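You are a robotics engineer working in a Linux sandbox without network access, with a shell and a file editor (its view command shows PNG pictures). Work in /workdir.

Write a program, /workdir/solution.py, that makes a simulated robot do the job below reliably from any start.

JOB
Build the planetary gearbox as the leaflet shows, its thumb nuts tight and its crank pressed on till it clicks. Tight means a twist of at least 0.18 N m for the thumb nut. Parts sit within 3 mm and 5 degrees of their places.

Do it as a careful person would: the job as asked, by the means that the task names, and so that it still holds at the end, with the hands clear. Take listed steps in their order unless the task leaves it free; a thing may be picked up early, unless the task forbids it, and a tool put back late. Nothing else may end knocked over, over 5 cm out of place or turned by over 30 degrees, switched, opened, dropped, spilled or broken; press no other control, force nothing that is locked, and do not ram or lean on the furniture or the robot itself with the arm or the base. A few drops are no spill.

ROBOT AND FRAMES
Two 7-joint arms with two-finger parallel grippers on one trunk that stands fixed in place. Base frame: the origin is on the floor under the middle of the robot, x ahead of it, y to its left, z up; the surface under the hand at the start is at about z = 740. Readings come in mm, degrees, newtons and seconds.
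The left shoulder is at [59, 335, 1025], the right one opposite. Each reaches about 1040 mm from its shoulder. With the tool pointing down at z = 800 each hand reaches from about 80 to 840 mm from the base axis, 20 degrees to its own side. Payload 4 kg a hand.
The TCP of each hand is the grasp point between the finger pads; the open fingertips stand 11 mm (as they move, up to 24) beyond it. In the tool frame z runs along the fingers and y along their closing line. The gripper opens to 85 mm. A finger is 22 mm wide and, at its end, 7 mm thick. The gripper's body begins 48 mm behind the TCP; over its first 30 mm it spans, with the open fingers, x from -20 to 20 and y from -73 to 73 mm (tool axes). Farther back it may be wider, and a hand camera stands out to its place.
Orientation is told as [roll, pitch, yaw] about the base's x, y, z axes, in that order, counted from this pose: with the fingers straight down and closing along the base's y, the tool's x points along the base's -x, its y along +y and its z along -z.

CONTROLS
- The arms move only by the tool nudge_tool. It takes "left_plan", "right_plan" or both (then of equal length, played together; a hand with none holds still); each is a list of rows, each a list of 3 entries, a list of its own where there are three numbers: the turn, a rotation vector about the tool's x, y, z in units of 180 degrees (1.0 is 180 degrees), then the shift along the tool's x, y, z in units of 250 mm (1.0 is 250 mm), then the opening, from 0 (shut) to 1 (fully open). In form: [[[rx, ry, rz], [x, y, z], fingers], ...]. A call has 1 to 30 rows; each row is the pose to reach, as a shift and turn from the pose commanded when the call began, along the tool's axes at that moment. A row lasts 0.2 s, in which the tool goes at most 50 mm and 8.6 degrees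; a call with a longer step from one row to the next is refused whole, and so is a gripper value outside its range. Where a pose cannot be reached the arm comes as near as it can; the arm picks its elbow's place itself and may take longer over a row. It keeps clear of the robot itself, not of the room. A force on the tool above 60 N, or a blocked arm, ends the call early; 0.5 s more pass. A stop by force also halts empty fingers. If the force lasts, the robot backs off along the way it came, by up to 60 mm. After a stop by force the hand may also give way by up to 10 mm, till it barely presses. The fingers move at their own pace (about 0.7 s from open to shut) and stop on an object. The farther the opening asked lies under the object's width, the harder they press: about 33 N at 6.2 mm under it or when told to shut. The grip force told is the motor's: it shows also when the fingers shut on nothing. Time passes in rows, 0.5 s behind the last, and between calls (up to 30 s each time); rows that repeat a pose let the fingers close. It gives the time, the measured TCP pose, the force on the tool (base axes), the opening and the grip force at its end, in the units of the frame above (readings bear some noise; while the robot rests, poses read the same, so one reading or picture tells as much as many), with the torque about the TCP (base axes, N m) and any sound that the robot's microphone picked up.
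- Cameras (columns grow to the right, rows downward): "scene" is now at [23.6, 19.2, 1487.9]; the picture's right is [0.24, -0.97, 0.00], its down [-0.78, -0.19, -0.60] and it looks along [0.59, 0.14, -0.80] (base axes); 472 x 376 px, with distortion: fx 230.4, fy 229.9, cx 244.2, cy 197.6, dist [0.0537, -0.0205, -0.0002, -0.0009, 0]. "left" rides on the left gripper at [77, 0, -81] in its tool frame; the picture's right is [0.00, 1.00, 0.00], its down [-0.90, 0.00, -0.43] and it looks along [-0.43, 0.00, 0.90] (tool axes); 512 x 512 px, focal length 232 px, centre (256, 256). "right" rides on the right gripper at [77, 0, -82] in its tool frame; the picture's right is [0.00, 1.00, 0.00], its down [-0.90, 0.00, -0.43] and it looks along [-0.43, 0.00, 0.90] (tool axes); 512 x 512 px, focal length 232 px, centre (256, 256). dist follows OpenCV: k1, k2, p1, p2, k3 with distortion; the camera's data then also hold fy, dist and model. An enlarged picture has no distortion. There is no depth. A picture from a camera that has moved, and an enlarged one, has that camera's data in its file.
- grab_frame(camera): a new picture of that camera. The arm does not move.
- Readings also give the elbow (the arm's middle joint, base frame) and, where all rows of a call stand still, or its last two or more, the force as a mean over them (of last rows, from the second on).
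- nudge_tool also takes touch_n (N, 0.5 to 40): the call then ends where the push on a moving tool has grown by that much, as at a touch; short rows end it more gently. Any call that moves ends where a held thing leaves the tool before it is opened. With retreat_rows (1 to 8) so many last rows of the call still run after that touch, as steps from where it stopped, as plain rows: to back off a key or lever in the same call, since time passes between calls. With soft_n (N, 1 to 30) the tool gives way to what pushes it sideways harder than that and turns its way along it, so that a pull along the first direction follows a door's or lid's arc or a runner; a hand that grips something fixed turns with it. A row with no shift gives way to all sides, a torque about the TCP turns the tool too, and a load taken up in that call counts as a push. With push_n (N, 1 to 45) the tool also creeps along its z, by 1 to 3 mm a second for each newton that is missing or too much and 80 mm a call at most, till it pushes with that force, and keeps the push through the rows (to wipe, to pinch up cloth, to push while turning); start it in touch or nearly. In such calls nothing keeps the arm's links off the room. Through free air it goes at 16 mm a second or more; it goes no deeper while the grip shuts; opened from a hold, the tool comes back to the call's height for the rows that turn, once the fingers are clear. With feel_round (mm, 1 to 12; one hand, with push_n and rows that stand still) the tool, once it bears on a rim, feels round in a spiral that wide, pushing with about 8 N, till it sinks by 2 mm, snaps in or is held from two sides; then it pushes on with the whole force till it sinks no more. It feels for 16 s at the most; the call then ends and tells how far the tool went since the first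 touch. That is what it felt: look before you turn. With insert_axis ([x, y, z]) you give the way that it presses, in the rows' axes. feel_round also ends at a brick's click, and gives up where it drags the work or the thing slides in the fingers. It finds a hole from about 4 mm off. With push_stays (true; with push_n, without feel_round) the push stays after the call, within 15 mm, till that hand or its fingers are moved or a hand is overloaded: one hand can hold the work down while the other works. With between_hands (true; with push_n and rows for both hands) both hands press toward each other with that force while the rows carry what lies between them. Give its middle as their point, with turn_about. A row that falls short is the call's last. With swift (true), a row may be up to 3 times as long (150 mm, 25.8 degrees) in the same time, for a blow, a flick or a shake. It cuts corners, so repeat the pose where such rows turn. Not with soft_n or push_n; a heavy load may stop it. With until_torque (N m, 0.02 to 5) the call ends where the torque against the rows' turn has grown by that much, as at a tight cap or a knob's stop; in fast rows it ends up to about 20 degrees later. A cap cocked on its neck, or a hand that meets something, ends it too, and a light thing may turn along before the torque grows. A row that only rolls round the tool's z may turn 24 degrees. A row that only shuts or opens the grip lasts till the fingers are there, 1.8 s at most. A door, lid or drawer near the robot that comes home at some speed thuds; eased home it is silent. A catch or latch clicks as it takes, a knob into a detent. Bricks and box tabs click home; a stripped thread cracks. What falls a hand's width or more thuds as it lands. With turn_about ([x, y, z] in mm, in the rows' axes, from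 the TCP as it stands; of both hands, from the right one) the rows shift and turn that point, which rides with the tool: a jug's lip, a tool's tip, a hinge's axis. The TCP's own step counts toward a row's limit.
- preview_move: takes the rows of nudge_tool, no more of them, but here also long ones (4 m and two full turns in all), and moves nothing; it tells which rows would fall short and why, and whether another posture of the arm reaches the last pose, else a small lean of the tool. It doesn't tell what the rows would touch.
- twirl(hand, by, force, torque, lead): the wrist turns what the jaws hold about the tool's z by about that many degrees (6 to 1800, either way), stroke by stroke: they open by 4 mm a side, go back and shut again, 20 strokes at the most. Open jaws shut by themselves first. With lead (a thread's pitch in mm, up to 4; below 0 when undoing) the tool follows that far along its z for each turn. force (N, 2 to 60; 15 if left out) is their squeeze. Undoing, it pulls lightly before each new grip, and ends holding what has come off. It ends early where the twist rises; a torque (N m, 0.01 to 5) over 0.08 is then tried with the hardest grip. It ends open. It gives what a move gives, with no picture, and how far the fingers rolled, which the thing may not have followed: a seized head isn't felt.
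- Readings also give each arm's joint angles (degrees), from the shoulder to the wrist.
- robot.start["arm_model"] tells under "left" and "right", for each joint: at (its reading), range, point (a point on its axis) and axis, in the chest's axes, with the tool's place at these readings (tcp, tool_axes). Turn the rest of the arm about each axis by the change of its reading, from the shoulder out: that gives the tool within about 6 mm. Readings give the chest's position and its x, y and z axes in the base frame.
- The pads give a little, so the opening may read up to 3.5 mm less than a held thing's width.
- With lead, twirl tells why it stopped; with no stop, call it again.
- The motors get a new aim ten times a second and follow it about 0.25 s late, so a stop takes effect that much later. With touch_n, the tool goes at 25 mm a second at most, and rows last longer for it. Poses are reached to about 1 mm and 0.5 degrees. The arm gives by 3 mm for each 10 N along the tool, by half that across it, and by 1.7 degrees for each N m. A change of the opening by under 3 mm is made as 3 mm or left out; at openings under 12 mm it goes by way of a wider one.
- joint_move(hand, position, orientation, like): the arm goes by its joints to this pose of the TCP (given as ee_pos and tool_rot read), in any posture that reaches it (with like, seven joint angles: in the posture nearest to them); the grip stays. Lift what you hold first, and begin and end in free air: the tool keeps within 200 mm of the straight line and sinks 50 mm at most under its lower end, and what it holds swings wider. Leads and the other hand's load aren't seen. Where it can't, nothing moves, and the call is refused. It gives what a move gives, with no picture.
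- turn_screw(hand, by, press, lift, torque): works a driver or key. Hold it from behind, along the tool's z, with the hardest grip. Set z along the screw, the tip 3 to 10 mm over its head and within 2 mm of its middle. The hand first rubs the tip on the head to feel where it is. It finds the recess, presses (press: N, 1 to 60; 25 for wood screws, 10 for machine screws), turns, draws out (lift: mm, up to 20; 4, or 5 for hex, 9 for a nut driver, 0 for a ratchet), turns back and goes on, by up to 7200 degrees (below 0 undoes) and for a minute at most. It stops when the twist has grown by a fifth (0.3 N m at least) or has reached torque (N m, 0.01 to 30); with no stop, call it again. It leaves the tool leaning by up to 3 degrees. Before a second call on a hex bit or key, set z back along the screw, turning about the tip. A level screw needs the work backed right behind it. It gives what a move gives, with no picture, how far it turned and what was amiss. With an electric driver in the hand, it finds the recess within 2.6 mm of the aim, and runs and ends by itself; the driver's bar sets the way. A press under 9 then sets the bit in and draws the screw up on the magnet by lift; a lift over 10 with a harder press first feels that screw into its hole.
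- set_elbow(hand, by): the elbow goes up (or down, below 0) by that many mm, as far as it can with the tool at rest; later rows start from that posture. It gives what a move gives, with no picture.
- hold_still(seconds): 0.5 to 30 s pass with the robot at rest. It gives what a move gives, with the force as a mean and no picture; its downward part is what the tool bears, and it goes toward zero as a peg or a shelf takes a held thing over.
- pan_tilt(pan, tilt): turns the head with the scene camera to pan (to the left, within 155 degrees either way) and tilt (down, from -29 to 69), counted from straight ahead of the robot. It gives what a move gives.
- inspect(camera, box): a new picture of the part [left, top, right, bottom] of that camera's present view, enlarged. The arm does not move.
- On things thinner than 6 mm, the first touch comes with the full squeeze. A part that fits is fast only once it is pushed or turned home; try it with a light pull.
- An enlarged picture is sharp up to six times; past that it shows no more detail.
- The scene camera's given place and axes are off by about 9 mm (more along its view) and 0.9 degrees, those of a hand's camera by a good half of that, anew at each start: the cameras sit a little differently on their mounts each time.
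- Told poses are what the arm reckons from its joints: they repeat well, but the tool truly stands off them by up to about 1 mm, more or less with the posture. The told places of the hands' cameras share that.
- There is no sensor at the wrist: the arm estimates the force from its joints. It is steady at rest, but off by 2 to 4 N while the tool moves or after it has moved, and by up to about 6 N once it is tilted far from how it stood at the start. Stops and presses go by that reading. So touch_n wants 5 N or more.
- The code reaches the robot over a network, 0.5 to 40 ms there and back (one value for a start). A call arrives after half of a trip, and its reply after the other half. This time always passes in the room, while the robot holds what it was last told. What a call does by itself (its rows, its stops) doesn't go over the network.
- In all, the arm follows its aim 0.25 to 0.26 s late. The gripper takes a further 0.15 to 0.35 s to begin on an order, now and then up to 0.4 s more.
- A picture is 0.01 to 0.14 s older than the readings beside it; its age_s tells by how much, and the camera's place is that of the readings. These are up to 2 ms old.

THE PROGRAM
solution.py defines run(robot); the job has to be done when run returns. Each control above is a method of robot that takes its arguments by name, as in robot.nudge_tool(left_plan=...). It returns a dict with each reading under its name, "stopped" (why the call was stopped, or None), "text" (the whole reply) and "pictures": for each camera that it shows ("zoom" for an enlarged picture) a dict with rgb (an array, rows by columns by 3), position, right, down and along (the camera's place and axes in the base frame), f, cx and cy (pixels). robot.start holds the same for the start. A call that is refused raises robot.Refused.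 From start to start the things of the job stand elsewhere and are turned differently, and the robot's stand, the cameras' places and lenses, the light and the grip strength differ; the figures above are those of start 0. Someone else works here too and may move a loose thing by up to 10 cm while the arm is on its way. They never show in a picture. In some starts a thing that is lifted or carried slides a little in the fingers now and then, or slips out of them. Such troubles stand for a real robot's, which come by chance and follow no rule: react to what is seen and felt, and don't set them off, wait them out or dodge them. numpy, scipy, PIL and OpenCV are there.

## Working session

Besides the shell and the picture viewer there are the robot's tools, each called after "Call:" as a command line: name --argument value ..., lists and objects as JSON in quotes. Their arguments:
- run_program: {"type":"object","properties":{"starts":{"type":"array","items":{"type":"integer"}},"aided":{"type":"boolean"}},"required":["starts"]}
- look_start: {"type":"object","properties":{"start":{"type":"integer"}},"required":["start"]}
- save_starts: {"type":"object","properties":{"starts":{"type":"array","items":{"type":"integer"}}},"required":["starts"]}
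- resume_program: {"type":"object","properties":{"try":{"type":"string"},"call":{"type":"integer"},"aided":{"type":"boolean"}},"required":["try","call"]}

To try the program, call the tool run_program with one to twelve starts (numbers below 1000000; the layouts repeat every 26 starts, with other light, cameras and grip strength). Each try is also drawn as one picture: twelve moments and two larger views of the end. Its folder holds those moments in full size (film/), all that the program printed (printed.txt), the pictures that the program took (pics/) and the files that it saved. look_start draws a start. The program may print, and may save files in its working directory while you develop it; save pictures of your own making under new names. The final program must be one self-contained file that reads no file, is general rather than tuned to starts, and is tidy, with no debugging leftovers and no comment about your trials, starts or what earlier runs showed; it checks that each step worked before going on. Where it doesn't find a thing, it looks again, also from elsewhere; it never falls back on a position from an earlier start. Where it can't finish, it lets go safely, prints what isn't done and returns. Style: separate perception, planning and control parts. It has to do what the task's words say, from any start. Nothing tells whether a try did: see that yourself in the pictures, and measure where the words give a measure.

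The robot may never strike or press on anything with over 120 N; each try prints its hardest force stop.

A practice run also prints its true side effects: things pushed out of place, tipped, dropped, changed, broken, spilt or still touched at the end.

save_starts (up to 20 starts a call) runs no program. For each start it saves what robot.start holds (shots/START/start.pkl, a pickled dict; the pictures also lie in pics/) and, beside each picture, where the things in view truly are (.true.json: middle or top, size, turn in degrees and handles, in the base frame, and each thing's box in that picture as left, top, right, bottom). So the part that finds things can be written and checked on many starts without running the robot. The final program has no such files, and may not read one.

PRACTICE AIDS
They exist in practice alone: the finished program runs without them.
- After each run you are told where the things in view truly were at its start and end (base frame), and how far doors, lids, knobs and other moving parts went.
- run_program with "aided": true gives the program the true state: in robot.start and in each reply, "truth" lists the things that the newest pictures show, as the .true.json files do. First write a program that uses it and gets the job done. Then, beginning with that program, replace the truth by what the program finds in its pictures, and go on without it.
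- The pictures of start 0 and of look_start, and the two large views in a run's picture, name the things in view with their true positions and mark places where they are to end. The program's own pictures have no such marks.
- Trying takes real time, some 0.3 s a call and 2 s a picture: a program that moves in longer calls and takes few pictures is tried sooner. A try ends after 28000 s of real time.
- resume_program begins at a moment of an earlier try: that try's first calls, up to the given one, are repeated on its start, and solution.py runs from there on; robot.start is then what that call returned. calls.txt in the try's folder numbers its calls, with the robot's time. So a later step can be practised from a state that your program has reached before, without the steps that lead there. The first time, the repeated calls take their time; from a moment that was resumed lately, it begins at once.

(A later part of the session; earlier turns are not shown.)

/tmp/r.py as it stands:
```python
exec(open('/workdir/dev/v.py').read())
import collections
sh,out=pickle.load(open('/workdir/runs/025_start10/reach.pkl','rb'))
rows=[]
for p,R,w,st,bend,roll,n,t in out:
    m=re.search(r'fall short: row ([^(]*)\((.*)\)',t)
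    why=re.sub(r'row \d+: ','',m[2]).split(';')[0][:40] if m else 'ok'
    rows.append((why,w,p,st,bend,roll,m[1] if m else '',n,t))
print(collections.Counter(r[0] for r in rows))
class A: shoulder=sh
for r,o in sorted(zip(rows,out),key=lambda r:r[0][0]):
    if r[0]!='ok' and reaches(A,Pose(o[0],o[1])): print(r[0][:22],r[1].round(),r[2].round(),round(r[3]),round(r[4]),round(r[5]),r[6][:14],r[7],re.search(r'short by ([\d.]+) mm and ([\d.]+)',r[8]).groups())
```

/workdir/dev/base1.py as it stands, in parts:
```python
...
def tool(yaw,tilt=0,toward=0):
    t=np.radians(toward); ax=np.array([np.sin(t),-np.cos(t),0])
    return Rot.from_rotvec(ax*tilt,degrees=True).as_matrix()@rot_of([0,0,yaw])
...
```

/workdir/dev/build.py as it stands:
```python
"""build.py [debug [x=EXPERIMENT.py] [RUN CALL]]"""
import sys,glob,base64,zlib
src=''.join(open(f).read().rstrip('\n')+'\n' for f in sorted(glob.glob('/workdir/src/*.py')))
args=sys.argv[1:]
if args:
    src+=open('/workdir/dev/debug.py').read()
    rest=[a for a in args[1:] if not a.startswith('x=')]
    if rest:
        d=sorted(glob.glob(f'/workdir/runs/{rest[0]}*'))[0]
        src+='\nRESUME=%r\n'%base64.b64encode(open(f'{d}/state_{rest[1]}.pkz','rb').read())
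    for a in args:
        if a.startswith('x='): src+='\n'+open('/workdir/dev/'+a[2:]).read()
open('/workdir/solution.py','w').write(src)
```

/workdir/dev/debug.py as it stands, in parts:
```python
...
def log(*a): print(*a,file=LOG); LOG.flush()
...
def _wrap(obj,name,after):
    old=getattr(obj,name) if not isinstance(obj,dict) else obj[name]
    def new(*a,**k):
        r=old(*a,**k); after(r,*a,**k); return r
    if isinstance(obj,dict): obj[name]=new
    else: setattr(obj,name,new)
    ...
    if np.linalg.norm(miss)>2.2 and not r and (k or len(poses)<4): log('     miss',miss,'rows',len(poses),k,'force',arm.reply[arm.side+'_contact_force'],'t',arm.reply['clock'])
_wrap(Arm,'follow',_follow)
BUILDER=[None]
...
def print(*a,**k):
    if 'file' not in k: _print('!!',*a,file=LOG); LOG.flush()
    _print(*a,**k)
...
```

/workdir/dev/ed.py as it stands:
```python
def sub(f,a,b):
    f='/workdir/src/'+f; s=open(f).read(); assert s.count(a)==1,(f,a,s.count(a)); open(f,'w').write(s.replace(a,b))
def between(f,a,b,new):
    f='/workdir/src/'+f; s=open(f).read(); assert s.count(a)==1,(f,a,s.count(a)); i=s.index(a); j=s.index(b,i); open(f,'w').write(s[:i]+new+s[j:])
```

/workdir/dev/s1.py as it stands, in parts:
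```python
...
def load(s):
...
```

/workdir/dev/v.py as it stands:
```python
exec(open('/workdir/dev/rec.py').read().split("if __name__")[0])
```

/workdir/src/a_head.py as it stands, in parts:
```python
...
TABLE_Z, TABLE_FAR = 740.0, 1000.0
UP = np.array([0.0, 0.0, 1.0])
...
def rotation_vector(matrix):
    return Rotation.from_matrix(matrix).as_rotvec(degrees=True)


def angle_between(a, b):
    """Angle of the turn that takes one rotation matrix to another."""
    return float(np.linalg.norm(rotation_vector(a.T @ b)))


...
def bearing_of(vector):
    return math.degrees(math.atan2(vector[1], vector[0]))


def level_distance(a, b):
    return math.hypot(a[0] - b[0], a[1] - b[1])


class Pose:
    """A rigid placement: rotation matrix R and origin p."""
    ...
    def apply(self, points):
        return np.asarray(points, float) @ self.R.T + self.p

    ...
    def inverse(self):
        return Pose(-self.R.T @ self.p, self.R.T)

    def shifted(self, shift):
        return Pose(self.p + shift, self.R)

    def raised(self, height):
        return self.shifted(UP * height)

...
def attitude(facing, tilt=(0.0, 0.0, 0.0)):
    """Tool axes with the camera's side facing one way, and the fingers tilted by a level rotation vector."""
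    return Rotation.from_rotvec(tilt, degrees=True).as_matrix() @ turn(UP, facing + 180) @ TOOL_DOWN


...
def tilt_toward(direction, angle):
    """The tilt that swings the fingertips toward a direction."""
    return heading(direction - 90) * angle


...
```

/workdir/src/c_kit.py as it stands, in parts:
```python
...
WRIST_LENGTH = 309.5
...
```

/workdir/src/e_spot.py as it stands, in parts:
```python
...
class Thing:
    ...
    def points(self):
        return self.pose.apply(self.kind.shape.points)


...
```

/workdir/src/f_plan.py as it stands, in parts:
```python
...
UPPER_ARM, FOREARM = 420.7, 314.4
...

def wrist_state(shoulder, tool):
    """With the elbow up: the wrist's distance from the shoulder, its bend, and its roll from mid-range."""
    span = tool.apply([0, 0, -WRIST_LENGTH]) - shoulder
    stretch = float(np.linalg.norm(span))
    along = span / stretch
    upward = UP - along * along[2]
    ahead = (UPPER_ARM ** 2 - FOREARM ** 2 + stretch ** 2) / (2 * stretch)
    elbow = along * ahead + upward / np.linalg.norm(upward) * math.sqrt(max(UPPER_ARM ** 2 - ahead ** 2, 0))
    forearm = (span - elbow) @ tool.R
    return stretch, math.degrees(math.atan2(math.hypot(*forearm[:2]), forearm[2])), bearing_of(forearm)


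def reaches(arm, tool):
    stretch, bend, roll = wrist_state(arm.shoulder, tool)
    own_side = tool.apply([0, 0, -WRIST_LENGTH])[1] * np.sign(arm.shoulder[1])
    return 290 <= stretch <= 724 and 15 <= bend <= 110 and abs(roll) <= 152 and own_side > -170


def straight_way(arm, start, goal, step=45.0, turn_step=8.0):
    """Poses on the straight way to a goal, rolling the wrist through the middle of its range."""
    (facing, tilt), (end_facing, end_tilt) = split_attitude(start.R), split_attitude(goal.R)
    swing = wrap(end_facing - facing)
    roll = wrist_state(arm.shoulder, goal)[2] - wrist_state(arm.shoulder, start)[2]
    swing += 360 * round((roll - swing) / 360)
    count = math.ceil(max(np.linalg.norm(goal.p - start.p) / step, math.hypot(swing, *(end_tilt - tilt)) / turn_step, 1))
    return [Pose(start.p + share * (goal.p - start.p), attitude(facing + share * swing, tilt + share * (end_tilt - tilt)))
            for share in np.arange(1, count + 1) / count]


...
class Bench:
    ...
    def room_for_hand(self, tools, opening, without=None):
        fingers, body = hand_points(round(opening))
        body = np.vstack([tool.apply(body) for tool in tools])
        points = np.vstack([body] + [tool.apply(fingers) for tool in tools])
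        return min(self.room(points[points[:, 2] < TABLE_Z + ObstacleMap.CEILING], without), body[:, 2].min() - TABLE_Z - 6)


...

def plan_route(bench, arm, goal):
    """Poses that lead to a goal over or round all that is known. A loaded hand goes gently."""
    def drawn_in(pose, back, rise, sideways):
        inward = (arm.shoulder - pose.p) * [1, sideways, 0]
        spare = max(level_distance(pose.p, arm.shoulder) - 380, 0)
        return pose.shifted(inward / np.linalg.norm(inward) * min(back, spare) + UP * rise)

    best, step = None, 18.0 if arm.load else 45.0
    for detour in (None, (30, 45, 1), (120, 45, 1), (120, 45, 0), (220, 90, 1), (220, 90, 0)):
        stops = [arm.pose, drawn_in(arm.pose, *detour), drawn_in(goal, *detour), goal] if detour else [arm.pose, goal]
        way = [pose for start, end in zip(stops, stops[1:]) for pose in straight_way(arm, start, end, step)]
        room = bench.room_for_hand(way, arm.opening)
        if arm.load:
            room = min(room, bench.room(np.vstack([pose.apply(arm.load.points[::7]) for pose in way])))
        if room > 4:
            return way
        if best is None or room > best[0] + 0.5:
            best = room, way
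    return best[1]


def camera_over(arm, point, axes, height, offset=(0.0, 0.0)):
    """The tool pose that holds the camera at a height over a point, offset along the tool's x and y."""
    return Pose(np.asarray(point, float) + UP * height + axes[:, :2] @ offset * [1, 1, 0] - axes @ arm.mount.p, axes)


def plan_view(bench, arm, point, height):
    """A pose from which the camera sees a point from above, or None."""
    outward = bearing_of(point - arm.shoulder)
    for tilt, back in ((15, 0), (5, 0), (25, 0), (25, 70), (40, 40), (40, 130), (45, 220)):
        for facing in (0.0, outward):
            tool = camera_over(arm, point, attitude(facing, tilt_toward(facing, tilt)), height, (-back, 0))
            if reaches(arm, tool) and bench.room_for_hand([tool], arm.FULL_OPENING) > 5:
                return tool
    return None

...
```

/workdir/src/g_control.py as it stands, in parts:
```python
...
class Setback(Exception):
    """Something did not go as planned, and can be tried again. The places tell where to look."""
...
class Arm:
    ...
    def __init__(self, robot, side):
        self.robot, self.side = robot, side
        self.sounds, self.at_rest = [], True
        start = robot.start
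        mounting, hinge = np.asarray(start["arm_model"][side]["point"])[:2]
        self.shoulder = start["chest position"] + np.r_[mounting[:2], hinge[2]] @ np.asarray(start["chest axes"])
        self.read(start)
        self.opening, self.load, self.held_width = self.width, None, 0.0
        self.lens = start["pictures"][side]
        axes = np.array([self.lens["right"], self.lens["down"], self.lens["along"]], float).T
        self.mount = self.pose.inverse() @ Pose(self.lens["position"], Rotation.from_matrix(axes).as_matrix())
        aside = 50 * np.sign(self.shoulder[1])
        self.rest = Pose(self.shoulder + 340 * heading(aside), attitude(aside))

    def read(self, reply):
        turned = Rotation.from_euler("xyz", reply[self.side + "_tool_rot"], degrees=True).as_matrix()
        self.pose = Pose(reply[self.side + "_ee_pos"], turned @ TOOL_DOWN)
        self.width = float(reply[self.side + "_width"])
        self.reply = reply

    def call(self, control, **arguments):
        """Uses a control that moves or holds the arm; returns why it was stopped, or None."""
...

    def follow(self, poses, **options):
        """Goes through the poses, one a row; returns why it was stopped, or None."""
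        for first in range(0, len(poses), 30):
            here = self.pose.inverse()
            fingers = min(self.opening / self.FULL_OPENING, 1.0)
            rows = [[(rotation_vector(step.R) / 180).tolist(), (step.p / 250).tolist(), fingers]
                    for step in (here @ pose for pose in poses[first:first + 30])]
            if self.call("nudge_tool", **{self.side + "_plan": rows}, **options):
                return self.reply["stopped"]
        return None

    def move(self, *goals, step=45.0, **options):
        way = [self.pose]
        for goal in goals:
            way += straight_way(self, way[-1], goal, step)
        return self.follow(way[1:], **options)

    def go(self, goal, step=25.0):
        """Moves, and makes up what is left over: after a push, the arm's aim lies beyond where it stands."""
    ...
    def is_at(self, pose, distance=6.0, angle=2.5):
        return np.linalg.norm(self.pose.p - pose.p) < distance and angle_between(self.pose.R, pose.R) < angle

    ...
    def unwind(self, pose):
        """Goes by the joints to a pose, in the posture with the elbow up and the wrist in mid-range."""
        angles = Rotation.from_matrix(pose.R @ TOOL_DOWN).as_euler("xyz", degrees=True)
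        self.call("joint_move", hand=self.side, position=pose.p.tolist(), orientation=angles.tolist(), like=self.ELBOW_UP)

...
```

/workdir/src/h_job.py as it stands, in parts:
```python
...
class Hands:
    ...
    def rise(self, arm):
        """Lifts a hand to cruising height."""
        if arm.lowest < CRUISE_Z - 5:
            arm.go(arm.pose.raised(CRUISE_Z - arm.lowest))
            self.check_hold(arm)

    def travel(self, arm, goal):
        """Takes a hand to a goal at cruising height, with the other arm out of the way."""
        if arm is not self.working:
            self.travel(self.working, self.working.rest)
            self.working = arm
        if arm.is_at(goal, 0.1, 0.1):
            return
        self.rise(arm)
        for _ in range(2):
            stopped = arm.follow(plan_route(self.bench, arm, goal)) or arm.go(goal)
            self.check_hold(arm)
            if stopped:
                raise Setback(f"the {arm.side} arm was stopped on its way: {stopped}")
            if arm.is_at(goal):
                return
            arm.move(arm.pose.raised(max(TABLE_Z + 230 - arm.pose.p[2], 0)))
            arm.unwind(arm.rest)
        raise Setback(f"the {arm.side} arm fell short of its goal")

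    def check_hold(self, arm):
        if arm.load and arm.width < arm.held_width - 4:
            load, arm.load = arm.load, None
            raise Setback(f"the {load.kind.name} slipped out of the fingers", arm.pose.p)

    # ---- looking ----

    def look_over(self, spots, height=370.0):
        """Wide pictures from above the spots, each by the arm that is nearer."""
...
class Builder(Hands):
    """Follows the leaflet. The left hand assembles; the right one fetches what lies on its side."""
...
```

```bash
cd /workdir; cat >> /tmp/r.py <<'E'
print('---- others')
for r,o in sorted(zip(rows,out),key=lambda r:r[0][0]):
    if r[0]!='ok' and not reaches(A,Pose(o[0],o[1])): print(r[0][:34],r[1].round(),r[2].round(),round(r[3]),round(r[4]),round(r[5]),r[6][:14],r[7],re.search(r'short by ([\d.]+) mm and ([\d.]+)',r[8]).groups())
print('---- ok near trunk')
for r in sorted(rows,key=lambda r:np.hypot(*r[1][:2])):
    if r[0]=='ok' and np.hypot(*r[1][:2])<290: print(r[1].round(),r[2].round(),round(r[3]),round(r[4]),round(r[5]),r[7])
print('ok with >=10 rows',[(r[7]) for r in rows if r[0]=='ok' and r[7]>=10])
print('ok far side',sorted((round(r[1][1]),round(r[1][0])) for r in rows if r[0]=='ok' and r[1][1]<-120))
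E
python3 /tmp/r.py | cut -c1-1200 | sed -n '/others/,$p'
```

```text
---- others
joint 4 at its end (1 is at the sh [188. 522. 958.] [394. 392. 767.] 240 56 62 5, 6, 7  7 ('37.0', '18.0')
joint 4 at its end (1 is at the sh [ 418. -209. 1069.] [ 615. -114.  850.] 649 65 -116 11  11 ('24.0', '269.0')
joint 4, 7 at its end (1 is at the [ 219.  117. 1069.] [361. 284. 850.] 269 47 -99 10, 11, 12  12 ('6.0', '103.0')
joint 4, 7 at its end (1 is at the [ 204.  521. 1041.] [435. 441. 850.] 240 53 -39 10, 11  12 ('24.0', '342.0')
joint 6, 7 at its end (1 is at the [ 361. -298. 1069.] [416. -86. 850.] 698 108 -117 10  10 ('3.0', '21.0')
joint 6, 7 at its end (1 is at the [ 513. -206.  986.] [418.  -9. 767.] 703 111 -154 10, 11  11 ('2.0', '10.0')
joint 7 at its end (1 is at the sh [ 342. -205. 1041.] [ 570. -117.  850.] 605 62 -140 10, 11  13 ('1.0', '5.0')
joint 7 at its end (1 is at the sh [ 380. -214. 1076.] [ 380. -214.  767.] 633 59 -155 10, 11  11 ('1.0', '6.0')
joint 7 at its end (1 is at the sh [ 280. -188. 1048.] [ 347. -300.  767.] 563 20 -115 10  10 ('1.0', '7.0')
joint 7 at its end (1 is at the sh [ 391. -257. 1048.] [ 514. -303.  767.] 675 47 -155 10, 11  12 ('1.0', '11.0')
joint 7 at its end (1 is at the sh [ 269. -228.  986.] [ 483. -274.  767.] 597 39 -86 10, 11  11 ('1.0', '10.0')
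joint 7 at its end (1 is at the sh [ 422. -281. 1160.] [ 422. -281.  850.] 723 89 -123 10  10 ('6.0', '47.0')
joint 7 at its end (1 is at the sh [ 328. -241. 1076.] [ 328. -241.  767.] 633 59 -153 10, 11  11 ('1.0', '8.0')
joint 7 at its end (1 is at the sh [ 491. -208. 1048.] [543. -88. 767.] 689 81 -159 10  11 ('0.0', '4.0')
joint 7 at its end (1 is at the sh [ 349. -265.  986.] [ 565. -228.  767.] 662 56 -106 10, 11  11 ('2.0', '21.0')
joint 7 at its end (1 is at the sh [ 361. -294. 1076.] [ 361. -294.  767.] 695 72 -149 10, 11  11 ('3.0', '22.0')
the arm would meet the other arm [ 119. -263.  986.] [ 338. -257.  767.] 597 57 26 6  6 ('8.0', '2.0')
the arm would meet the other arm [  87. -295. 1041.] [ 315. -208.  850.] 626 81 123 5  5 ('43.0', '6.0')
the arm would meet the other arm [ 144. -278.  986.] [ 338. -175.  767.] 615 72 85 5  5 ('6.0', '1.0')
the arm would meet the robot's bod [ 169. -258. 1041.] [ 390. -155.  850.] 598 76 -103 10, 11  11 ('6.0', '73.0')
the arm would meet the robot's bod [ 205. -193. 1131.] [ 317. -125.  850.] 553 62 -146 10, 11, 12  12 ('3.0', '37.0')
the arm would meet the robot's bod [ 188. -304. 1069.] [ 402. -255.  850.] 648 71 -154 10, 11, 12, 13 13 ('4.0', '42.0')
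the arm would meet the robot's bod [  96. -338.  958.] [ 332. -276.  767.] 673 78 -124 10, 11, 12  12 ('8.0', '73.0')
---- ok near trunk
[  79.  -35. 1041.] [320.   6. 850.] 365 56 143 3
[  85.   78. 1041.] [324. 123. 850.] 254 52 112 4
[ 118.  -13. 1069.] [337. -13. 850.] 351 45 -94 13
[127. -16. 958.] [362.  50. 767.] 359 52 -6 9
[119.  65. 958.] [326. -64. 767.] 280 62 76 11
[ 140.    2. 1041.] [350. 126. 850.] 338 56 102 4
[ 127.   64. 1041.] [370.  88. 850.] 275 52 -55 12
[ 128.  -68. 1069.] [347. -78. 850.] 407 46 149 4
[ 135.  -75. 1069.] [353. -75. 850.] 414 46 -40 10
[153. -24. 986.] [ 350. -120.  767.] 369 40 -25 12
[ 139.  102. 1069.] [356.  74. 850.] 245 44 68 7
[ 127. -122. 1069.] [ 331. -202.  850.] 459 38 9 8
[ 177.    0. 1069.] [393.  31. 850.] 353 45 -30 10
[ 178.  -43. 1041.] [422. -39. 850.] 391 49 23 8
[ 127. -138.  958.] [361. -67. 767.] 478 58 79 4
[ 185.  -34. 1041.] [364. 132. 850.] 385 61 -107 12
[ 189.   22. 1069.] [374. 138. 850.] 336 50 119 3
[ 170.  -99. 1069.] [388. -79. 850.] 445 48 -28 9
[ 202.   -3. 1069.] [420. -23. 850.] 365 39 -71 12
[195.  65. 958.] [382. -92. 767.] 305 60 99 13
[183. -95. 958.] [399.  19. 767.] 448 57 43 6
[ 201.  -53. 1048.] [316.  10. 767.] 409 36 31 5
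[ 199.   68. 1069.] [ 315. -118.  850.] 300 33 136 14
[ 187.  -95. 1131.] [ 312. -136.  850.] 456 32 -64 9
[203. -74. 958.] [ 416. -192.  767.] 434 42 -61 14
[ 206.   75. 1131.] [337.  78. 850.] 312 25 -58 9
[ 226.   20. 1069.] [ 404. -107.  850.] 354 29 15 10
[ 194.  118. 1041.] [381. 275. 850.] 251 52 26 7
[ 230.  -12. 1069.] [ 426. -108.  850.] 384 29 -100 15
[ 190. -130.  958.] [432. -96. 767.] 483 52 9 8
[ 122. -196. 1069.] [ 331. -131.  850.] 532 64 105 4
[ 209.  100. 1069.] [428. 105. 850.] 278 41 106 4
[195. 125. 986.] [337. -42. 767.] 249 60 -46 5
[230.  46. 986.] [ 361. -129.  767.] 333 43 107 12
[219.  85. 986.] [436.  52. 767.] 295 48 113 5
[ 158. -175.  958.] [320.   8. 767.] 519 72 110 3
[236. -18. 958.] [ 462. -110.  767.] 395 46 159 4
[ 233.   76. 1041.] [412. -90. 850.] 308 44 44 10
[240.  54. 986.] [337. 250. 767.] 332 46 58 4
[ 245.   49. 1131.] [375.  46. 850.] 352 25 -57 9
[252.   3. 958.] [488.  64. 767.] 385 50 60 6
[ 252.  -10. 1041.] [ 468. -123.  850.] 391 36 -75 14
[ 249.  -48. 1069.] [464.  -8. 850.] 425 44 110 3
[235. 101. 958.] [437. -35. 767.] 296 62 96 13
[ 247. -101. 1069.] [ 442. -201.  850.] 472 27 -119 14
[ 200. -186.  986.] [ 417. -219.  767.] 536 42 -7 8
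[ 260.   88. 1069.] [465. 163. 850.] 317 42 -105 13
[ 198. -192.  958.] [ 424. -100.  767.] 544 62 136 4
[ 265.   84. 1069.] [398. 258. 850.] 324 50 61 4
[268.  87. 958.] [450. 249. 767.] 327 52 142 3
[271. -79. 986.] [ 486. -118.  767.] 462 35 61 6
[ 258. -121. 1069.] [361.  71. 850.] 495 73 156 5
[282. -39. 986.] [392. 150. 767.] 433 56 67 3
[ 284.  -25. 1131.] [414.  -8. 850.] 433 34 -70 9
[ 287.  -24. 1041.] [496. 101. 850.] 421 55 10 7
[234. 169. 986.] [453. 173. 767.] 240 58 18 10
[272. 100. 986.] [443. 236. 767.] 315 45 6 8
ok with >=10 rows [10, 14, 13, 10, 14, 10, 13, 12, 14, 12, 13, 15, 15, 13, 12, 10, 12, 10, 10, 10, 11, 14, 10, 15, 10, 13, 11, 14, 12, 11, 12, 13, 10, 11, 13, 10, 14, 11, 10, 13, 12, 13, 14, 12, 10, 15, 11, 10, 11, 17, 10, 14, 10, 12, 13, 10, 11, 10, 10, 10, 11, 12, 17, 13, 10, 14, 16, 11, 10, 13, 12, 12, 10, 12]
ok far side [(-365, 196), (-337, 321), (-334, 335), (-327, 295), (-321, 278), (-320, 379), (-317, 309), (-312, 275), (-310, 265), (-308, 378), (-299, 333), (-297, 280), (-295, 282), (-291, 163), (-291, 399), (-289, 410), (-289, 418), (-287, 394), (-285, 368), (-283, 325), (-280, 386), (-279, 312), (-278, 351), (-276, 152), (-276, 366), (-268, 236), (-267, 457), (-260, 319), (-260, 414), (-258, 352), (-256, 403), (-253, 478), (-251, 403), (-249, 356), (-246, 218), (-246, 324), (-244, 395), (-238, 415), (-238, 440), (-236, 411), (-235, 475), (-234, 290), (-234, 384), (-234, 514), (-231, 332), (-231, 412), (-228, 219), (-226, 449), (-225, 440), (-223, 523), (-222, 399), (-222, 481), (-221, 286), (-217, 490), (-216, 439), (-216, 444), (-214, 353), (-214, 496), (-211, 294), (-210, 395), (-210, 440), (-209, 239), (-209, 453), (-209, 517), (-204, 367), (-204, 403), (-201, 504), (-197, 239), (-197, 263), (-197, 501), (-196, 122), (-192, 198),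 (-191, 290), (-191, 397), (-186, 200), (-186, 405), (-184, 251), (-183, 397), (-182, 338), (-181, 401), (-180, 377), (-178, 487), (-176, 522), (-175, 158), (-174, 238), (-174, 391), (-173, 296), (-171, 581), (-170, 271), (-170, 324), (-169, 359), (-16
```

```bash
cd /workdir; python3 - <<'E'
s=open('dev/debug.py').read()
s=s.replace("""_wrap(Arm,'follow',_follow)""","""    if not r and not k and not arm.is_at(poses[-1],7,3): log('     SHORT',miss,round(angle_between(arm.pose.R,poses[-1].R)),'rows',len(poses),'J',arm.reply[arm.side+'_joint angles'],'elbow',arm.reply[arm.side+'_elbow'],'wrist',np.round(wrist_state(arm.shoulder,poses[-1])),{a:b for a,b in arm.reply.items() if not a.startswith(('left_','right_','chest','head','text','pictures','truth','clock','stopped'))})
_wrap(Arm,'follow',_follow)""")
open('dev/debug.py','w').write(s)
E
cat > dev/x_once.py <<'E'
ATTEMPTS=2
Builder.withdraw=lambda b: None
E
python3 dev/build.py debug x=x_once.py 024_start10 722
```

```text
(no output)
```

Call:
resume_program --try "024_start10" --call 722

```text
start 10: the program ran to its end; ended at 2010 s after 50 calls; force stops 0; side effects: gb crank is still touched; picture: runs/026_start10/film.png
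truly, at the start (base frame, mm): gearbox base middle [457.0, 54.0, 772.0], turned -174.0 degrees; large bearing middle [376.0, -132.0, 744.0], turned -100.0 degrees; large bearing middle [708.0, -227.0, 744.0], turned -90.0 degrees; planet carrier middle [774.0, 391.0, 758.0], turned 56.0 degrees; planet gear middle [628.0, -202.0, 750.0], turned -13.0 degrees; brass bush middle [635.0, 60.0, 751.0], turned -129.0 degrees; planet gear middle [548.0, -162.0, 750.0], turned 128.0 degrees; brass bush middle [676.0, 58.0, 751.0], turned 98.0 degrees; planet gear middle [621.0, -47.0, 750.0], turned 136.0 degrees; sun gear middle [915.0, -219.0, 764.0], turned -29.0 degrees; ring gear middle [491.0, 278.0, 754.0], turned 46.0 degrees; spacer middle [655.0, -287.0, 746.0], turned -106.0 degrees; spacer middle [794.0, -219.0, 746.0], turned -60.0 degrees; spacer middle [553.0, -224.0, 746.0], turned 157.0 degrees; top bridge middle [688.0, 183.0, 744.0], turned -68.0 degrees; thumb nut middle [768.0, -139.0, 747.0], turned -174.0 degrees
truly, at the end (base frame, mm): gearbox base middle [458.0, 54.0, 772.0], turned -177.0 degrees; large bearing middle [458.0, 62.0, 754.0], turned -81.0 degrees; large bearing middle [458.0, 62.0, 797.0], turned -41.0 degrees; planet carrier middle [452.0, 57.0, 769.0], turned -56.0 degrees; planet gear middle [456.0, 92.0, 775.0], turned 15.0 degrees; brass bush middle [434.0, 45.0, 774.0], turned -127.0 degrees; planet gear middle [485.0, 49.0, 775.0], turned 136.0 degrees; brass bush middle [485.0, 48.0, 774.0], turned 82.0 degrees; planet gear middle [434.0, 45.0, 775.0], turned -164.0 degrees; sun gear middle [458.0, 62.0, 787.0], turned -53.0 degrees; ring gear middle [451.0, 66.0, 763.0], turned 63.0 degrees; spacer middle [511.0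, 95.0, 783.0], turned -29.0 degrees; spacer middle [404.0, 90.0, 783.0], turned 47.0 degrees; spacer middle [461.0, 0.0, 783.0], turned -140.0 degrees; top bridge middle [472.0, 70.0, 793.0], turned -58.0 degrees; thumb nut middle [510.0, 95.0, 804.0], turned -178.0 degrees
crank: the left arm fell short of its goal
crank: the left arm refused: row 1 steps farther than a row can; nothing moved
Stopped, because crank: the left arm refused: row 1 steps farther than a row can; nothing moved. Not done: crank.
```

```bash
cd /workdir; grep -v "fit #" runs/026_start10/log.txt | cut -c1-520 | head -40
```

```text
STEP crank call 722 clock 1885.8 cpu 2
  take right crank [ 652.94 -335.17  749.9 ] yaw -105.0 lean 90.0 tilt 0 wrist [588.  51.  80.]
     fingers 0 -> 14.1 at [ 646.1 -333.9  767.2] force [1.3, 0.7, 1.8]
  set down [ 388.5  -106.65  749.9 ] yaw -105.0 lean 90.0 wrist [395.  26.  46.]
   held #3 crank sup 0.77 d [ 0.04 -0.11 -0.  ] [-0.   0.  -0.3]
     stop stopped in row 6 (right hand): touch [ 381.9 -106.1  766.9] [1.1, -0.8, 1.2] w 14.1 {}
     fingers 26 -> 26.1 at [ 381.7 -105.9  767. ] force [2.3, -1.3, 0.1]
  take left crank [ 388.63 -107.02  749.9 ] yaw -105.0 lean 90.0 tilt 45 wrist [437.  42. -27.]
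     SHORT [-14.64 147.93  35.37] 26 rows 17 J [-64.6, -37.8, -111.7, 128.8, -40.4, 12.3, -167.7] elbow [-64.9, 99.0, 1354.1] wrist [437.  43. -44.] {'left hand out of reach, approached as far as the arm can': "row 14 (row 14: the arm would meet the robot's body; short by 21.0 mm and 4.0 degrees)", "left joints allow a turn about the tool's z of": [360.0, 0.0]}
     SHORT [-14.44 148.23  35.57] 26 rows 7 J [-64.8, -37.5, -111.9, 128.9, -40.4, 12.1, -167.4] elbow [-64.2, 100.1, 1355.0] wrist [437.  43. -44.] {'left hand out of reach, approached as far as the arm can': "row 1 (row 1: the arm would meet the robot's body; short by 22.0 mm and 4.0 degrees)", "left joints allow a turn about the tool's z of": [360.0, 0.0]}
     SHORT [-14.34 148.13  35.67] 26 rows 7 J [-64.8, -37.5, -111.9, 128.9, -40.4, 12.1, -167.4] elbow [-64.2, 100.1, 1355.0] wrist [437.  43. -44.] {'left hand out of reach, approached as far as the arm can': "row 1 (row 1: the arm would meet the robot's body; short by 22.0 mm and 4.0 degrees)", "left joints allow a turn about the tool's z of": [360.0, 0.0]}
     SHORT [-14.34 148.13  35.67] 26 rows 7 J [-64.8, -37.5, -111.9, 128.9, -40.4, 12.1, -167.4] elbow [-64.2, 100.1, 1355.0] wrist [437.  43. -44.] {'left hand out of reach, approached as far as the arm can': "row 1 (row 1: the arm would meet the robot's body; short by 22.0 mm and 4.0 degrees)", "left joints allow a turn about the tool's z of": [360.0, 0.0]}
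     SHORT [-14.34 148.13  35.67] 26 rows 7 J [-64.8, -37.5, -111.9, 128.9, -40.4, 12.1, -167.4] elbow [-64.2, 100.1, 1355.0] wrist [437.  43. -44.] {'left hand out of reach, approached as far as the arm can': "row 1 (row 1: the arm would meet the robot's body; short by 22.0 mm and 4.0 degrees)", "left joints allow a turn about the tool's z of": [360.0, 0.0]}
     SHORT [-15.84 149.43  34.37] 26 rows 17 J [-64.6, -37.7, -111.6, 129.1, -41.8, 12.2, -166.0] elbow [-65.1, 98.9, 1354.0] wrist [437.  43. -44.] {'left hand out of reach, approached as far as the arm can': "row 14 (row 14: the arm would meet the robot's body; short by 22.0 mm and 4.0 degrees)", "left joints allow a turn about the tool's z of": [360.0, 0.0]}
     SHORT [-15.64 149.33  34.77] 26 rows 7 J [-64.7, -37.5, -111.8, 129.2, -41.9, 12.0, -165.7] elbow [-63.9, 100.0, 1354.9] wrist [437.  43. -44.] {'left hand out of reach, approached as far as the arm can': "row 1 (row 1: the arm would meet the robot's body; short by 22.0 mm and 4.0 degrees)", "left joints allow a turn about the tool's z of": [360.0, 0.0]}
     SHORT [-15.64 149.23  34.87] 26 rows 7 J [-64.7, -37.5, -111.8, 129.2, -41.9, 12.0, -165.7] elbow [-63.9, 100.0, 1354.9] wrist [437.  43. -44.] {'left hand out of reach, approached as far as the arm can': "row 1 (row 1: the arm would meet the robot's body; short by 22.0 mm and 4.0 degrees)", "left joints allow a turn about the tool's z of": [360.0, 0.0]}
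     SHORT [-15.64 149.33  34.87] 26 rows 7 J [-64.7, -37.5, -111.8, 129.2, -41.9, 12.0, -165.7] elbow [-63.9, 100.0, 1354.9] wrist [437.  43. -44.] {'left hand out of reach, approached as far as the arm can': "row 1 (row 1: the arm would meet the robot's body; short by 22.0 mm and 4.0 degrees)", "left joints allow a turn about the tool's z of": [360.0, 0.0]}
     SHORT [-15.64 149.33  34.87] 26 rows 7 J [-64.7, -37.5, -111.8, 129.2, -41.9, 12.0, -165.7] elbow [-63.9, 100.0, 1354.9] wrist [437.  43. -44.] {'left hand out of reach, approached as far as the arm can': "row 1 (row 1: the arm would meet the robot's body; short by 22.0 mm and 4.0 degrees)", "left joints allow a turn about the tool's z of": [360.0, 0.0]}
!! crank: the left arm fell short of its goal
STEP crank call 758 clock 1977.2 cpu 11
  take left crank [ 388.63 -107.02  749.9 ] yaw -105.0 lean 90.0 tilt 45 wrist [437.  42. -27.]
     fingers 0 -> 13.5 at [ 350.2 -135.5  766.6] force [0.2, 0.6, 2.5]
  set down [594.14  -4.25 740.  ] yaw 15.0 lean 0.0 wrist [ 501.   37. -135.]
!! crank: the left arm refused: row 1 steps farther than a row can; nothing moved
!! Stopped, because crank: the left arm refused: row 1 steps farther than a row can; nothing moved. Not done: crank.
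END cpu 18
```

```bash
cd /workdir; cat dev/ed.py; cp -r src /tmp/src_run024; cat > /tmp/e.py <<'E'
exec(open('/workdir/dev/ed.py').read())
between('f_plan','def wrist_state(','def straight_way(','''def elbow_and_wrist(shoulder, tool):
    """Where the arm's joints are for a tool pose, with the elbow up."""
    wrist = tool.apply([0, 0, -WRIST_LENGTH])
    stretch = float(np.linalg.norm(wrist - shoulder))
    along = (wrist - shoulder) / stretch
    upward = UP - along * along[2]
    ahead = (UPPER_ARM ** 2 - FOREARM ** 2 + stretch ** 2) / (2 * stretch)
    return shoulder + along * ahead + upward / np.linalg.norm(upward) * math.sqrt(max(UPPER_ARM ** 2 - ahead ** 2, 0)), wrist


def wrist_state(shoulder, tool):
    """The wrist's distance from the shoulder, its bend, and its roll from mid-range."""
    elbow, wrist = elbow_and_wrist(shoulder, tool)
    forearm = (wrist - elbow) @ tool.R
    return math.dist(wrist, shoulder), math.degrees(math.atan2(math.hypot(*forearm[:2]), forearm[2])), bearing_of(forearm)


def reaches(arm, tool, slack=0.0):
    """Whether an arm reaches a pose with ease, and clear of the trunk and the other arm."""
    stretch, bend, roll = wrist_state(arm.shoulder, tool)
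    elbow, wrist = elbow_and_wrist(arm.shoulder, tool)
    return 290 - 2 * slack <= stretch <= 724 + slack and 15 - slack / 2 <= bend <= 110 + slack and abs(roll) <= 152 + slack \\
        and math.hypot(*elbow[:2]) > 190 - 3 * slack and wrist[1] * np.sign(arm.shoulder[1]) > -170 - 5 * slack \\
        and not any(math.dist(tool.p, missed.p) < 40 and angle_between(tool.R, missed.R) < 25 for missed in arm.missed)


def can_follow(arm, way):
    """Whether all of a way is in reach, with no flip of the wrist."""
    rolls = [wrist_state(arm.shoulder, pose)[2] for pose in way]
    return all(reaches(arm, pose, slack=8) for pose in way) and np.abs(np.diff(rolls)).max(initial=0) < 25


''')
between('f_plan','def plan_route(','def camera_over(','''def plan_route(bench, arm, goal):
    """Poses that lead to a goal over or round all that is known. A loaded hand goes gently."""
    def drawn_in(pose, back, rise, sideways):
        inward = (arm.shoulder - pose.p) * [1, sideways, 0]
        spare = max(level_distance(pose.p, arm.shoulder) - 380, 0)
        return pose.shifted(inward / np.linalg.norm(inward) * min(back, spare) + UP * rise)

    def straightened(pose):
        return Pose(pose.p, attitude(wrist_state(arm.shoulder, pose)[2] - wrist_state(arm.shoulder, Pose(pose.p, attitude(0)))[2]))

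    def candidates():
        yield []
        for detour in ((30, 45, 1), (120, 45, 1), (120, 45, 0), (220, 90, 1), (220, 90, 0)):
            first, last = drawn_in(arm.pose, *detour), drawn_in(goal, *detour)
            yield [first, last]
            if min(first.lean, last.lean) < 170:
                yield [first, straightened(first), straightened(last), last]
                yield [first, straightened(Pose((first.p + last.p) / 2, first.R)), last]

    best, step = None, 18.0 if arm.load else 45.0
    for stops in candidates():
        stops = [arm.pose, *stops, goal]
        way = [pose for start, end in zip(stops, stops[1:]) for pose in straight_way(arm, start, end, step)]
        room = bench.room_for_hand(way, arm.opening)
        if arm.load:
            room = min(room, bench.room(np.vstack([pose.apply(arm.load.points[::7]) for pose in way])))
        merit = room - 4 * (not can_follow(arm, way))
        if merit > 4:
            return way
        if best is None or merit > best[0] + 0.5:
            best = merit, way
    return best[1]


''')
between('g_control','    def follow(','    def move(','''    def follow(self, poses, **options):
        """Goes through the poses, one a row, as far as the arm reaches; returns why it was stopped, or None."""
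        fingers = min(self.opening / self.FULL_OPENING, 1.0)
        while poses and self.is_at(poses[0], 50, 8.6):
            steps = (self.pose.inverse() @ pose for pose in poses[:30])
            rows = [[(rotation_vector(step.R) / 180).tolist(), (step.p / 250).tolist(), fingers]
                    for step in itertools.takewhile(lambda step: angle_between(step.R, np.eye(3)) < 170, steps)]
            if self.call("nudge_tool", **{self.side + "_plan": rows}, **options):
                return self.reply["stopped"]
            poses = poses[len(rows):]
        return None

''')
sub('g_control','''        self.sounds, self.at_rest = [], True
''','''        self.sounds, self.missed, self.at_rest = [], [], True
''')
between('h_job','        self.rise(arm)\n        for _ in range(2):\n            stopped = arm.follow(plan_route','    def check_hold','''        self.rise(arm)
        for _ in range(2):
            way = [arm.pose, *plan_route(self.bench, arm, goal)]
            stopped = arm.follow(way[1:])
            self.check_hold(arm)
            passed = min(range(len(way)), key=lambda row: math.dist(way[row].p, arm.pose.p) + angle_between(way[row].R, arm.pose.R))
            if not stopped and arm.is_at(goal, 40, 8):
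                stopped = arm.go(goal)
            if not stopped and arm.is_at(goal):
                return self.check_hold(arm)
            arm.move(*way[passed::-1])
            self.check_hold(arm)
            if stopped:
                raise Setback(f"the {arm.side} arm was stopped on its way: {stopped}")
            arm.move(arm.pose.raised(max(TABLE_Z + 230 - arm.pose.p[2], 0)))
            arm.unwind(arm.rest)
        arm.missed.append(goal)
        raise Setback(f"the {arm.side} arm fell short of its goal")

''')
E
python3 /tmp/e.py; grep -n "class A\|FakeArm()" dev/*.py | head
```

```text
def sub(f,a,b):
    f='/workdir/src/'+f; s=open(f).read(); assert s.count(a)==1,(f,a,s.count(a)); open(f,'w').write(s.replace(a,b))
def between(f,a,b,new):
    f='/workdir/src/'+f; s=open(f).read(); assert s.count(a)==1,(f,a,s.count(a)); i=s.index(a); j=s.index(b,i); open(f,'w').write(s[:i]+new+s[j:])
dev/base0.py:8:class Arm:
dev/base1.py:13:class Arm:
dev/g5.py:9:class A: mount=Pose(np.array([76.8,0,-81.8])+M@x[:3],M@Rotation.from_rotvec(x[3:6],degrees=True).as_matrix())
dev/rec.py:9:    a=FakeArm(); a.mount=Pose(*(mount or d['mount'])); a.side=d['side']
dev/s1.py:7:    class A: pass
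dev/st.py:7:    r=FakeArm(); r.start=st["start"]; r.Refused=KeyError; b=Builder(r)Traceback (most recent call last):
  File "/tmp/e.py", line 2, in <module>
    between('f_plan','def wrist_state(','def straight_way(','''def elbow_and_wrist(shoulder, tool):
    ~~~~~~~^^^^^^^^^^^^^^^^^^^^^^^^^^^^^^^^^^^^^^^^^^^^^^^^^^^^^^^^^^^^^^^^^^^^^^^^^^^^^^^^^^^^^^^^
        """Where the arm's joints are for a tool pose, with the elbow up."""
        ^^^^^^^^^^^^^^^^^^^^^^^^^^^^^^^^^^^^^^^^^^^^^^^^^^^^^^^^^^^^^^^^^^^^
    ...<29 lines>...
    
    
    ''')
    ^^^^
  File "<string>", line 4, in between
FileNotFoundError: [Errno 2] No such file or directory: '/workdir/src/f_plan'
```

```bash
cd /workdir; sed -i "s|f='/workdir/src/'+f;|f='/workdir/src/'+f.removesuffix('.py')+'.py';|" dev/ed.py; python3 /tmp/e.py && python3 - <<'E'
exec(open('/workdir/dev/ed.py').read())
sub('f_plan','step=45.0, turn_step=8.0','step=44.0, turn_step=7.5')
sub('f_plan','18.0 if arm.load else 45.0','18.0 if arm.load else 44.0')
sub('g_control','def move(self, *goals, step=45.0','def move(self, *goals, step=44.0')
E
cat > dev/x_reach.py <<'E'
def build(b):
    for arm in b.arms: arm.unwind(arm.rest)
    b.bench.obstacles.free_from[:]=0; b.bench.obstacles.seen[:]=True
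    rng=np.random.default_rng(0); n=0; bad=0
    while n<130:
        arm=b.arms[n//65]; s=np.sign(arm.shoulder[1])
        p=np.array([rng.uniform(320,640),s*rng.uniform(-260,560),870])
        tilt=rng.choice([0,25,45,45,52])
        goal=Pose(p,attitude(rng.uniform(0,360),tilt_toward(rng.uniform(0,360),tilt)))
        if not reaches(arm,goal) or (n%2 and abs(p[1])>150): continue
        n+=1
        if arm is not b.working: b.travel(arm,arm.rest)
        way=plan_route(b.bench,arm,goal); ok=can_follow(arm,way)
        J=arm.reply[arm.side+'_joint angles']
        try:
            b.travel(arm,goal); J=arm.reply[arm.side+'_joint angles']
            log(n,arm.side,p.round(),tilt,'rows',len(way),ok,np.round(wrist_state(arm.shoulder,goal)),'J67',J[5],J[6],'elbow off',(np.array(arm.reply[arm.side+'_elbow'])-elbow_and_wrist(arm.shoulder,goal)[0]).round())
        except Setback as e: print(n,arm.side,p.round(),tilt,ok,e)
Builder.build=build
E
python3 dev/build.py debug x=x_reach.py
```

```text
(no output)
```

Call:
run_program --starts '[4]' --aided true

```text
start 4: the program ran to its end; ended at 755 s after 230 calls; force stops 0; side effects: none; picture: runs/027_start4/film.png
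truly, at the start (base frame, mm): gearbox base middle [582.0, 195.0, 772.0], turned 83.0 degrees; large bearing middle [650.0, -64.0, 744.0], turned 35.0 degrees; large bearing middle [568.0, -45.0, 744.0], turned 57.0 degrees; planet carrier middle [640.0, 539.0, 758.0], turned -75.0 degrees; brass bush middle [567.0, 13.0, 751.0], turned -83.0 degrees; planet gear middle [749.0, 156.0, 750.0], turned -123.0 degrees; brass bush middle [781.0, 225.0, 751.0], turned 156.0 degrees; planet gear middle [638.0, -141.0, 750.0], turned 172.0 degrees; brass bush middle [943.0, -84.0, 751.0], turned 135.0 degrees; planet gear middle [704.0, 25.0, 750.0], turned 33.0 degrees; sun gear middle [829.0, -91.0, 764.0], turned 138.0 degrees; ring gear middle [495.0, 404.0, 754.0], turned 76.0 degrees; spacer middle [621.0, -17.0, 746.0], turned -131.0 degrees; spacer middle [509.0, -42.0, 746.0], turned 162.0 degrees; spacer middle [440.0, 7.0, 746.0], turned 89.0 degrees; top bridge middle [707.0, 387.0, 744.0], turned -179.0 degrees
truly, at the end (base frame, mm): gearbox base middle [582.0, 195.0, 772.0], turned 83.0 degrees; large bearing middle [650.0, -64.0, 744.0], turned 35.0 degrees; large bearing middle [568.0, -45.0, 744.0], turned 57.0 degrees; planet carrier middle [640.0, 539.0, 758.0], turned -75.0 degrees; brass bush middle [567.0, 13.0, 751.0], turned -83.0 degrees; planet gear middle [749.0, 156.0, 750.0], turned -123.0 degrees; brass bush middle [781.0, 225.0, 751.0], turned 156.0 degrees; planet gear middle [638.0, -141.0, 750.0], turned 172.0 degrees; planet gear middle [704.0, 25.0, 750.0], turned 33.0 degrees; sun gear middle [829.0, -91.0, 764.0], turned 138.0 degrees; ring gear middle [495.0, 404.0, 754.0], turned 76.0 degrees; spacer middle [621.0, -17.0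, 746.0], turned -131.0 degrees; spacer middle [509.0, -42.0, 746.0], turned 162.0 degrees; spacer middle [440.0, 7.0, 746.0], turned 89.0 degrees; top bridge middle [707.0, 387.0, 744.0], turned -179.0 degrees; thumb nut middle [413.0, 174.0, 747.0], turned -53.0 degrees
87 right [ 509. -483.  870.] 45 True the right arm was stopped on its way: stopped in row 13 (right hand): the arm was blocked (hand on something outside); the commanded pose is now the measured one
The gearbox is built.
```

```bash
cd /workdir; L=runs/027_start4/log.txt; grep -c . $L; grep -c SHORT $L; grep -c False $L; grep -B1 -A1 "SHORT\|stop \|False" $L | cut -c1-330 | head -30; python3 - <<'E'
import re,numpy as np
v=[];rows=[]
for l in open('/workdir/runs/027_start4/log.txt'):
    m=re.search(r'rows (\d+) \w+ \[(.*?)\] J67 (\S+) (\S+) elbow off \[(.*?)\]',l)
    if m: v.append([*map(float,m[2].split()),float(m[3]),float(m[4]),np.linalg.norm(list(map(float,m[5].split())))]); rows.append(int(m[1]))
v=np.array(v); print(len(v),'elbow off pct',np.percentile(v[:,5],[10,50,90,99]),'rows',np.percentile(rows,[50,90,100]),'J7',np.abs(v[:,4]).max(),'J6',v[:,3].min(),v[:,3].max())
E
```

```text
135
2
3
6 left [506. -15. 870.] 52 rows 33 True [ 340.   39. -100.] J67 32.3 80.4 elbow off [-47. -41.  -7.]
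     SHORT [ -15.32 -139.06   45.5 ] 75 rows 66 J [34.9, 81.0, 123.6, 109.8, 112.1, -117.5, -175.4] elbow [409.9, 104.0, 1084.8] wrist [471.  48. 127.] {'left hand out of reach, approached as far as the arm can': 'row 6 (row 6: joint 6, 7 at its end (1 is at the shoulder); short by 12.0 mm and 8.0 degrees)', "left joints allow a
7 left [461. 523. 870.] 0 rows 66 True [471.  48. 127.] J67 51.9 -105.6 elbow off [ 43. -74. -13.]
--
17 left [340. 335. 870.] 45 rows 5 True [475.  81.  56.] J67 79.0 -46.3 elbow off [-12. -45.  -5.]
18 left [600. 127. 870.] 45 rows 35 False [368.  22. 143.] J67 33.9 -169.6 elbow off [-19. -81. -11.]
19 left [523. 147. 870.] 0 rows 53 False [521.  53. -96.] J67 53.2 93.5 elbow off [ 5. 14.  0.]
20 left [457.  87. 870.] 25 rows 6 True [468.  50. -78.] J67 49.7 80.1 elbow off [-2. -2.  0.]
--
86 right [461. -73. 870.] 0 rows 6 True [ 501.   51. -144.] J67 51.9 -136.2 elbow off [-11.  19.  -1.]
     stop stopped in row 13 (right hand): the arm was blocked (hand on something outside) [ 534.7 -436.7  880.3] [-0.5, 1.6, 4.0] w 86.0 {}
!! 87 right [ 509. -483.  870.] 45 True the right arm was stopped on its way: stopped in row 13 (right hand): the arm was blocked (hand on something outside); the commanded pose is now the measured one
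--
104 right [398.  73. 870.] 0 rows 7 True [548.  57.  -7.] J67 -100.3 122.2 elbow off [ 228. -101. -235.]
     SHORT [-91.64  94.98  -1.  ] 42 rows 11 J [10.5, 85.7, -109.1, 68.3, -96.4, -117.3, 175.4] elbow [475.0, -266.9, 1062.1] wrist [697. 104.  92.] {'right hand out of reach, approached as far as the arm can': 'row 6 (row 6: joint 6, 7 at its end (1 is at the shoulder); short by 19.0 mm and 6.0 degrees)', "right joints allow a 
105 right [ 570. -108.  870.] 25 rows 11 True [697. 104.  92.] J67 104.8 84.7 elbow off [ 22. -41.  -9.]
106 right [ 385. -117.  870.] 52 rows 7 True [586.  97.  30.] J67 98.6 26.4 elbow off [ 22. -19.   0.]
107 right [ 554. -198.  870.] 45 rows 12 False [307.  30. -46.] J67 33.1 -36.8 elbow off [ 16. -37.  -2.]
108 right [ 419. -124.  870.] 0 rows 44 True [442.  45. 100.] J67 51.4 71.5 elbow off [  71. -102.  -27.]
129 elbow off pct [ 13.02223092  54.89990893 189.64418624 391.18400103] rows [17. 38. 66.] J7 169.6 J6 -110.7 112.9
```

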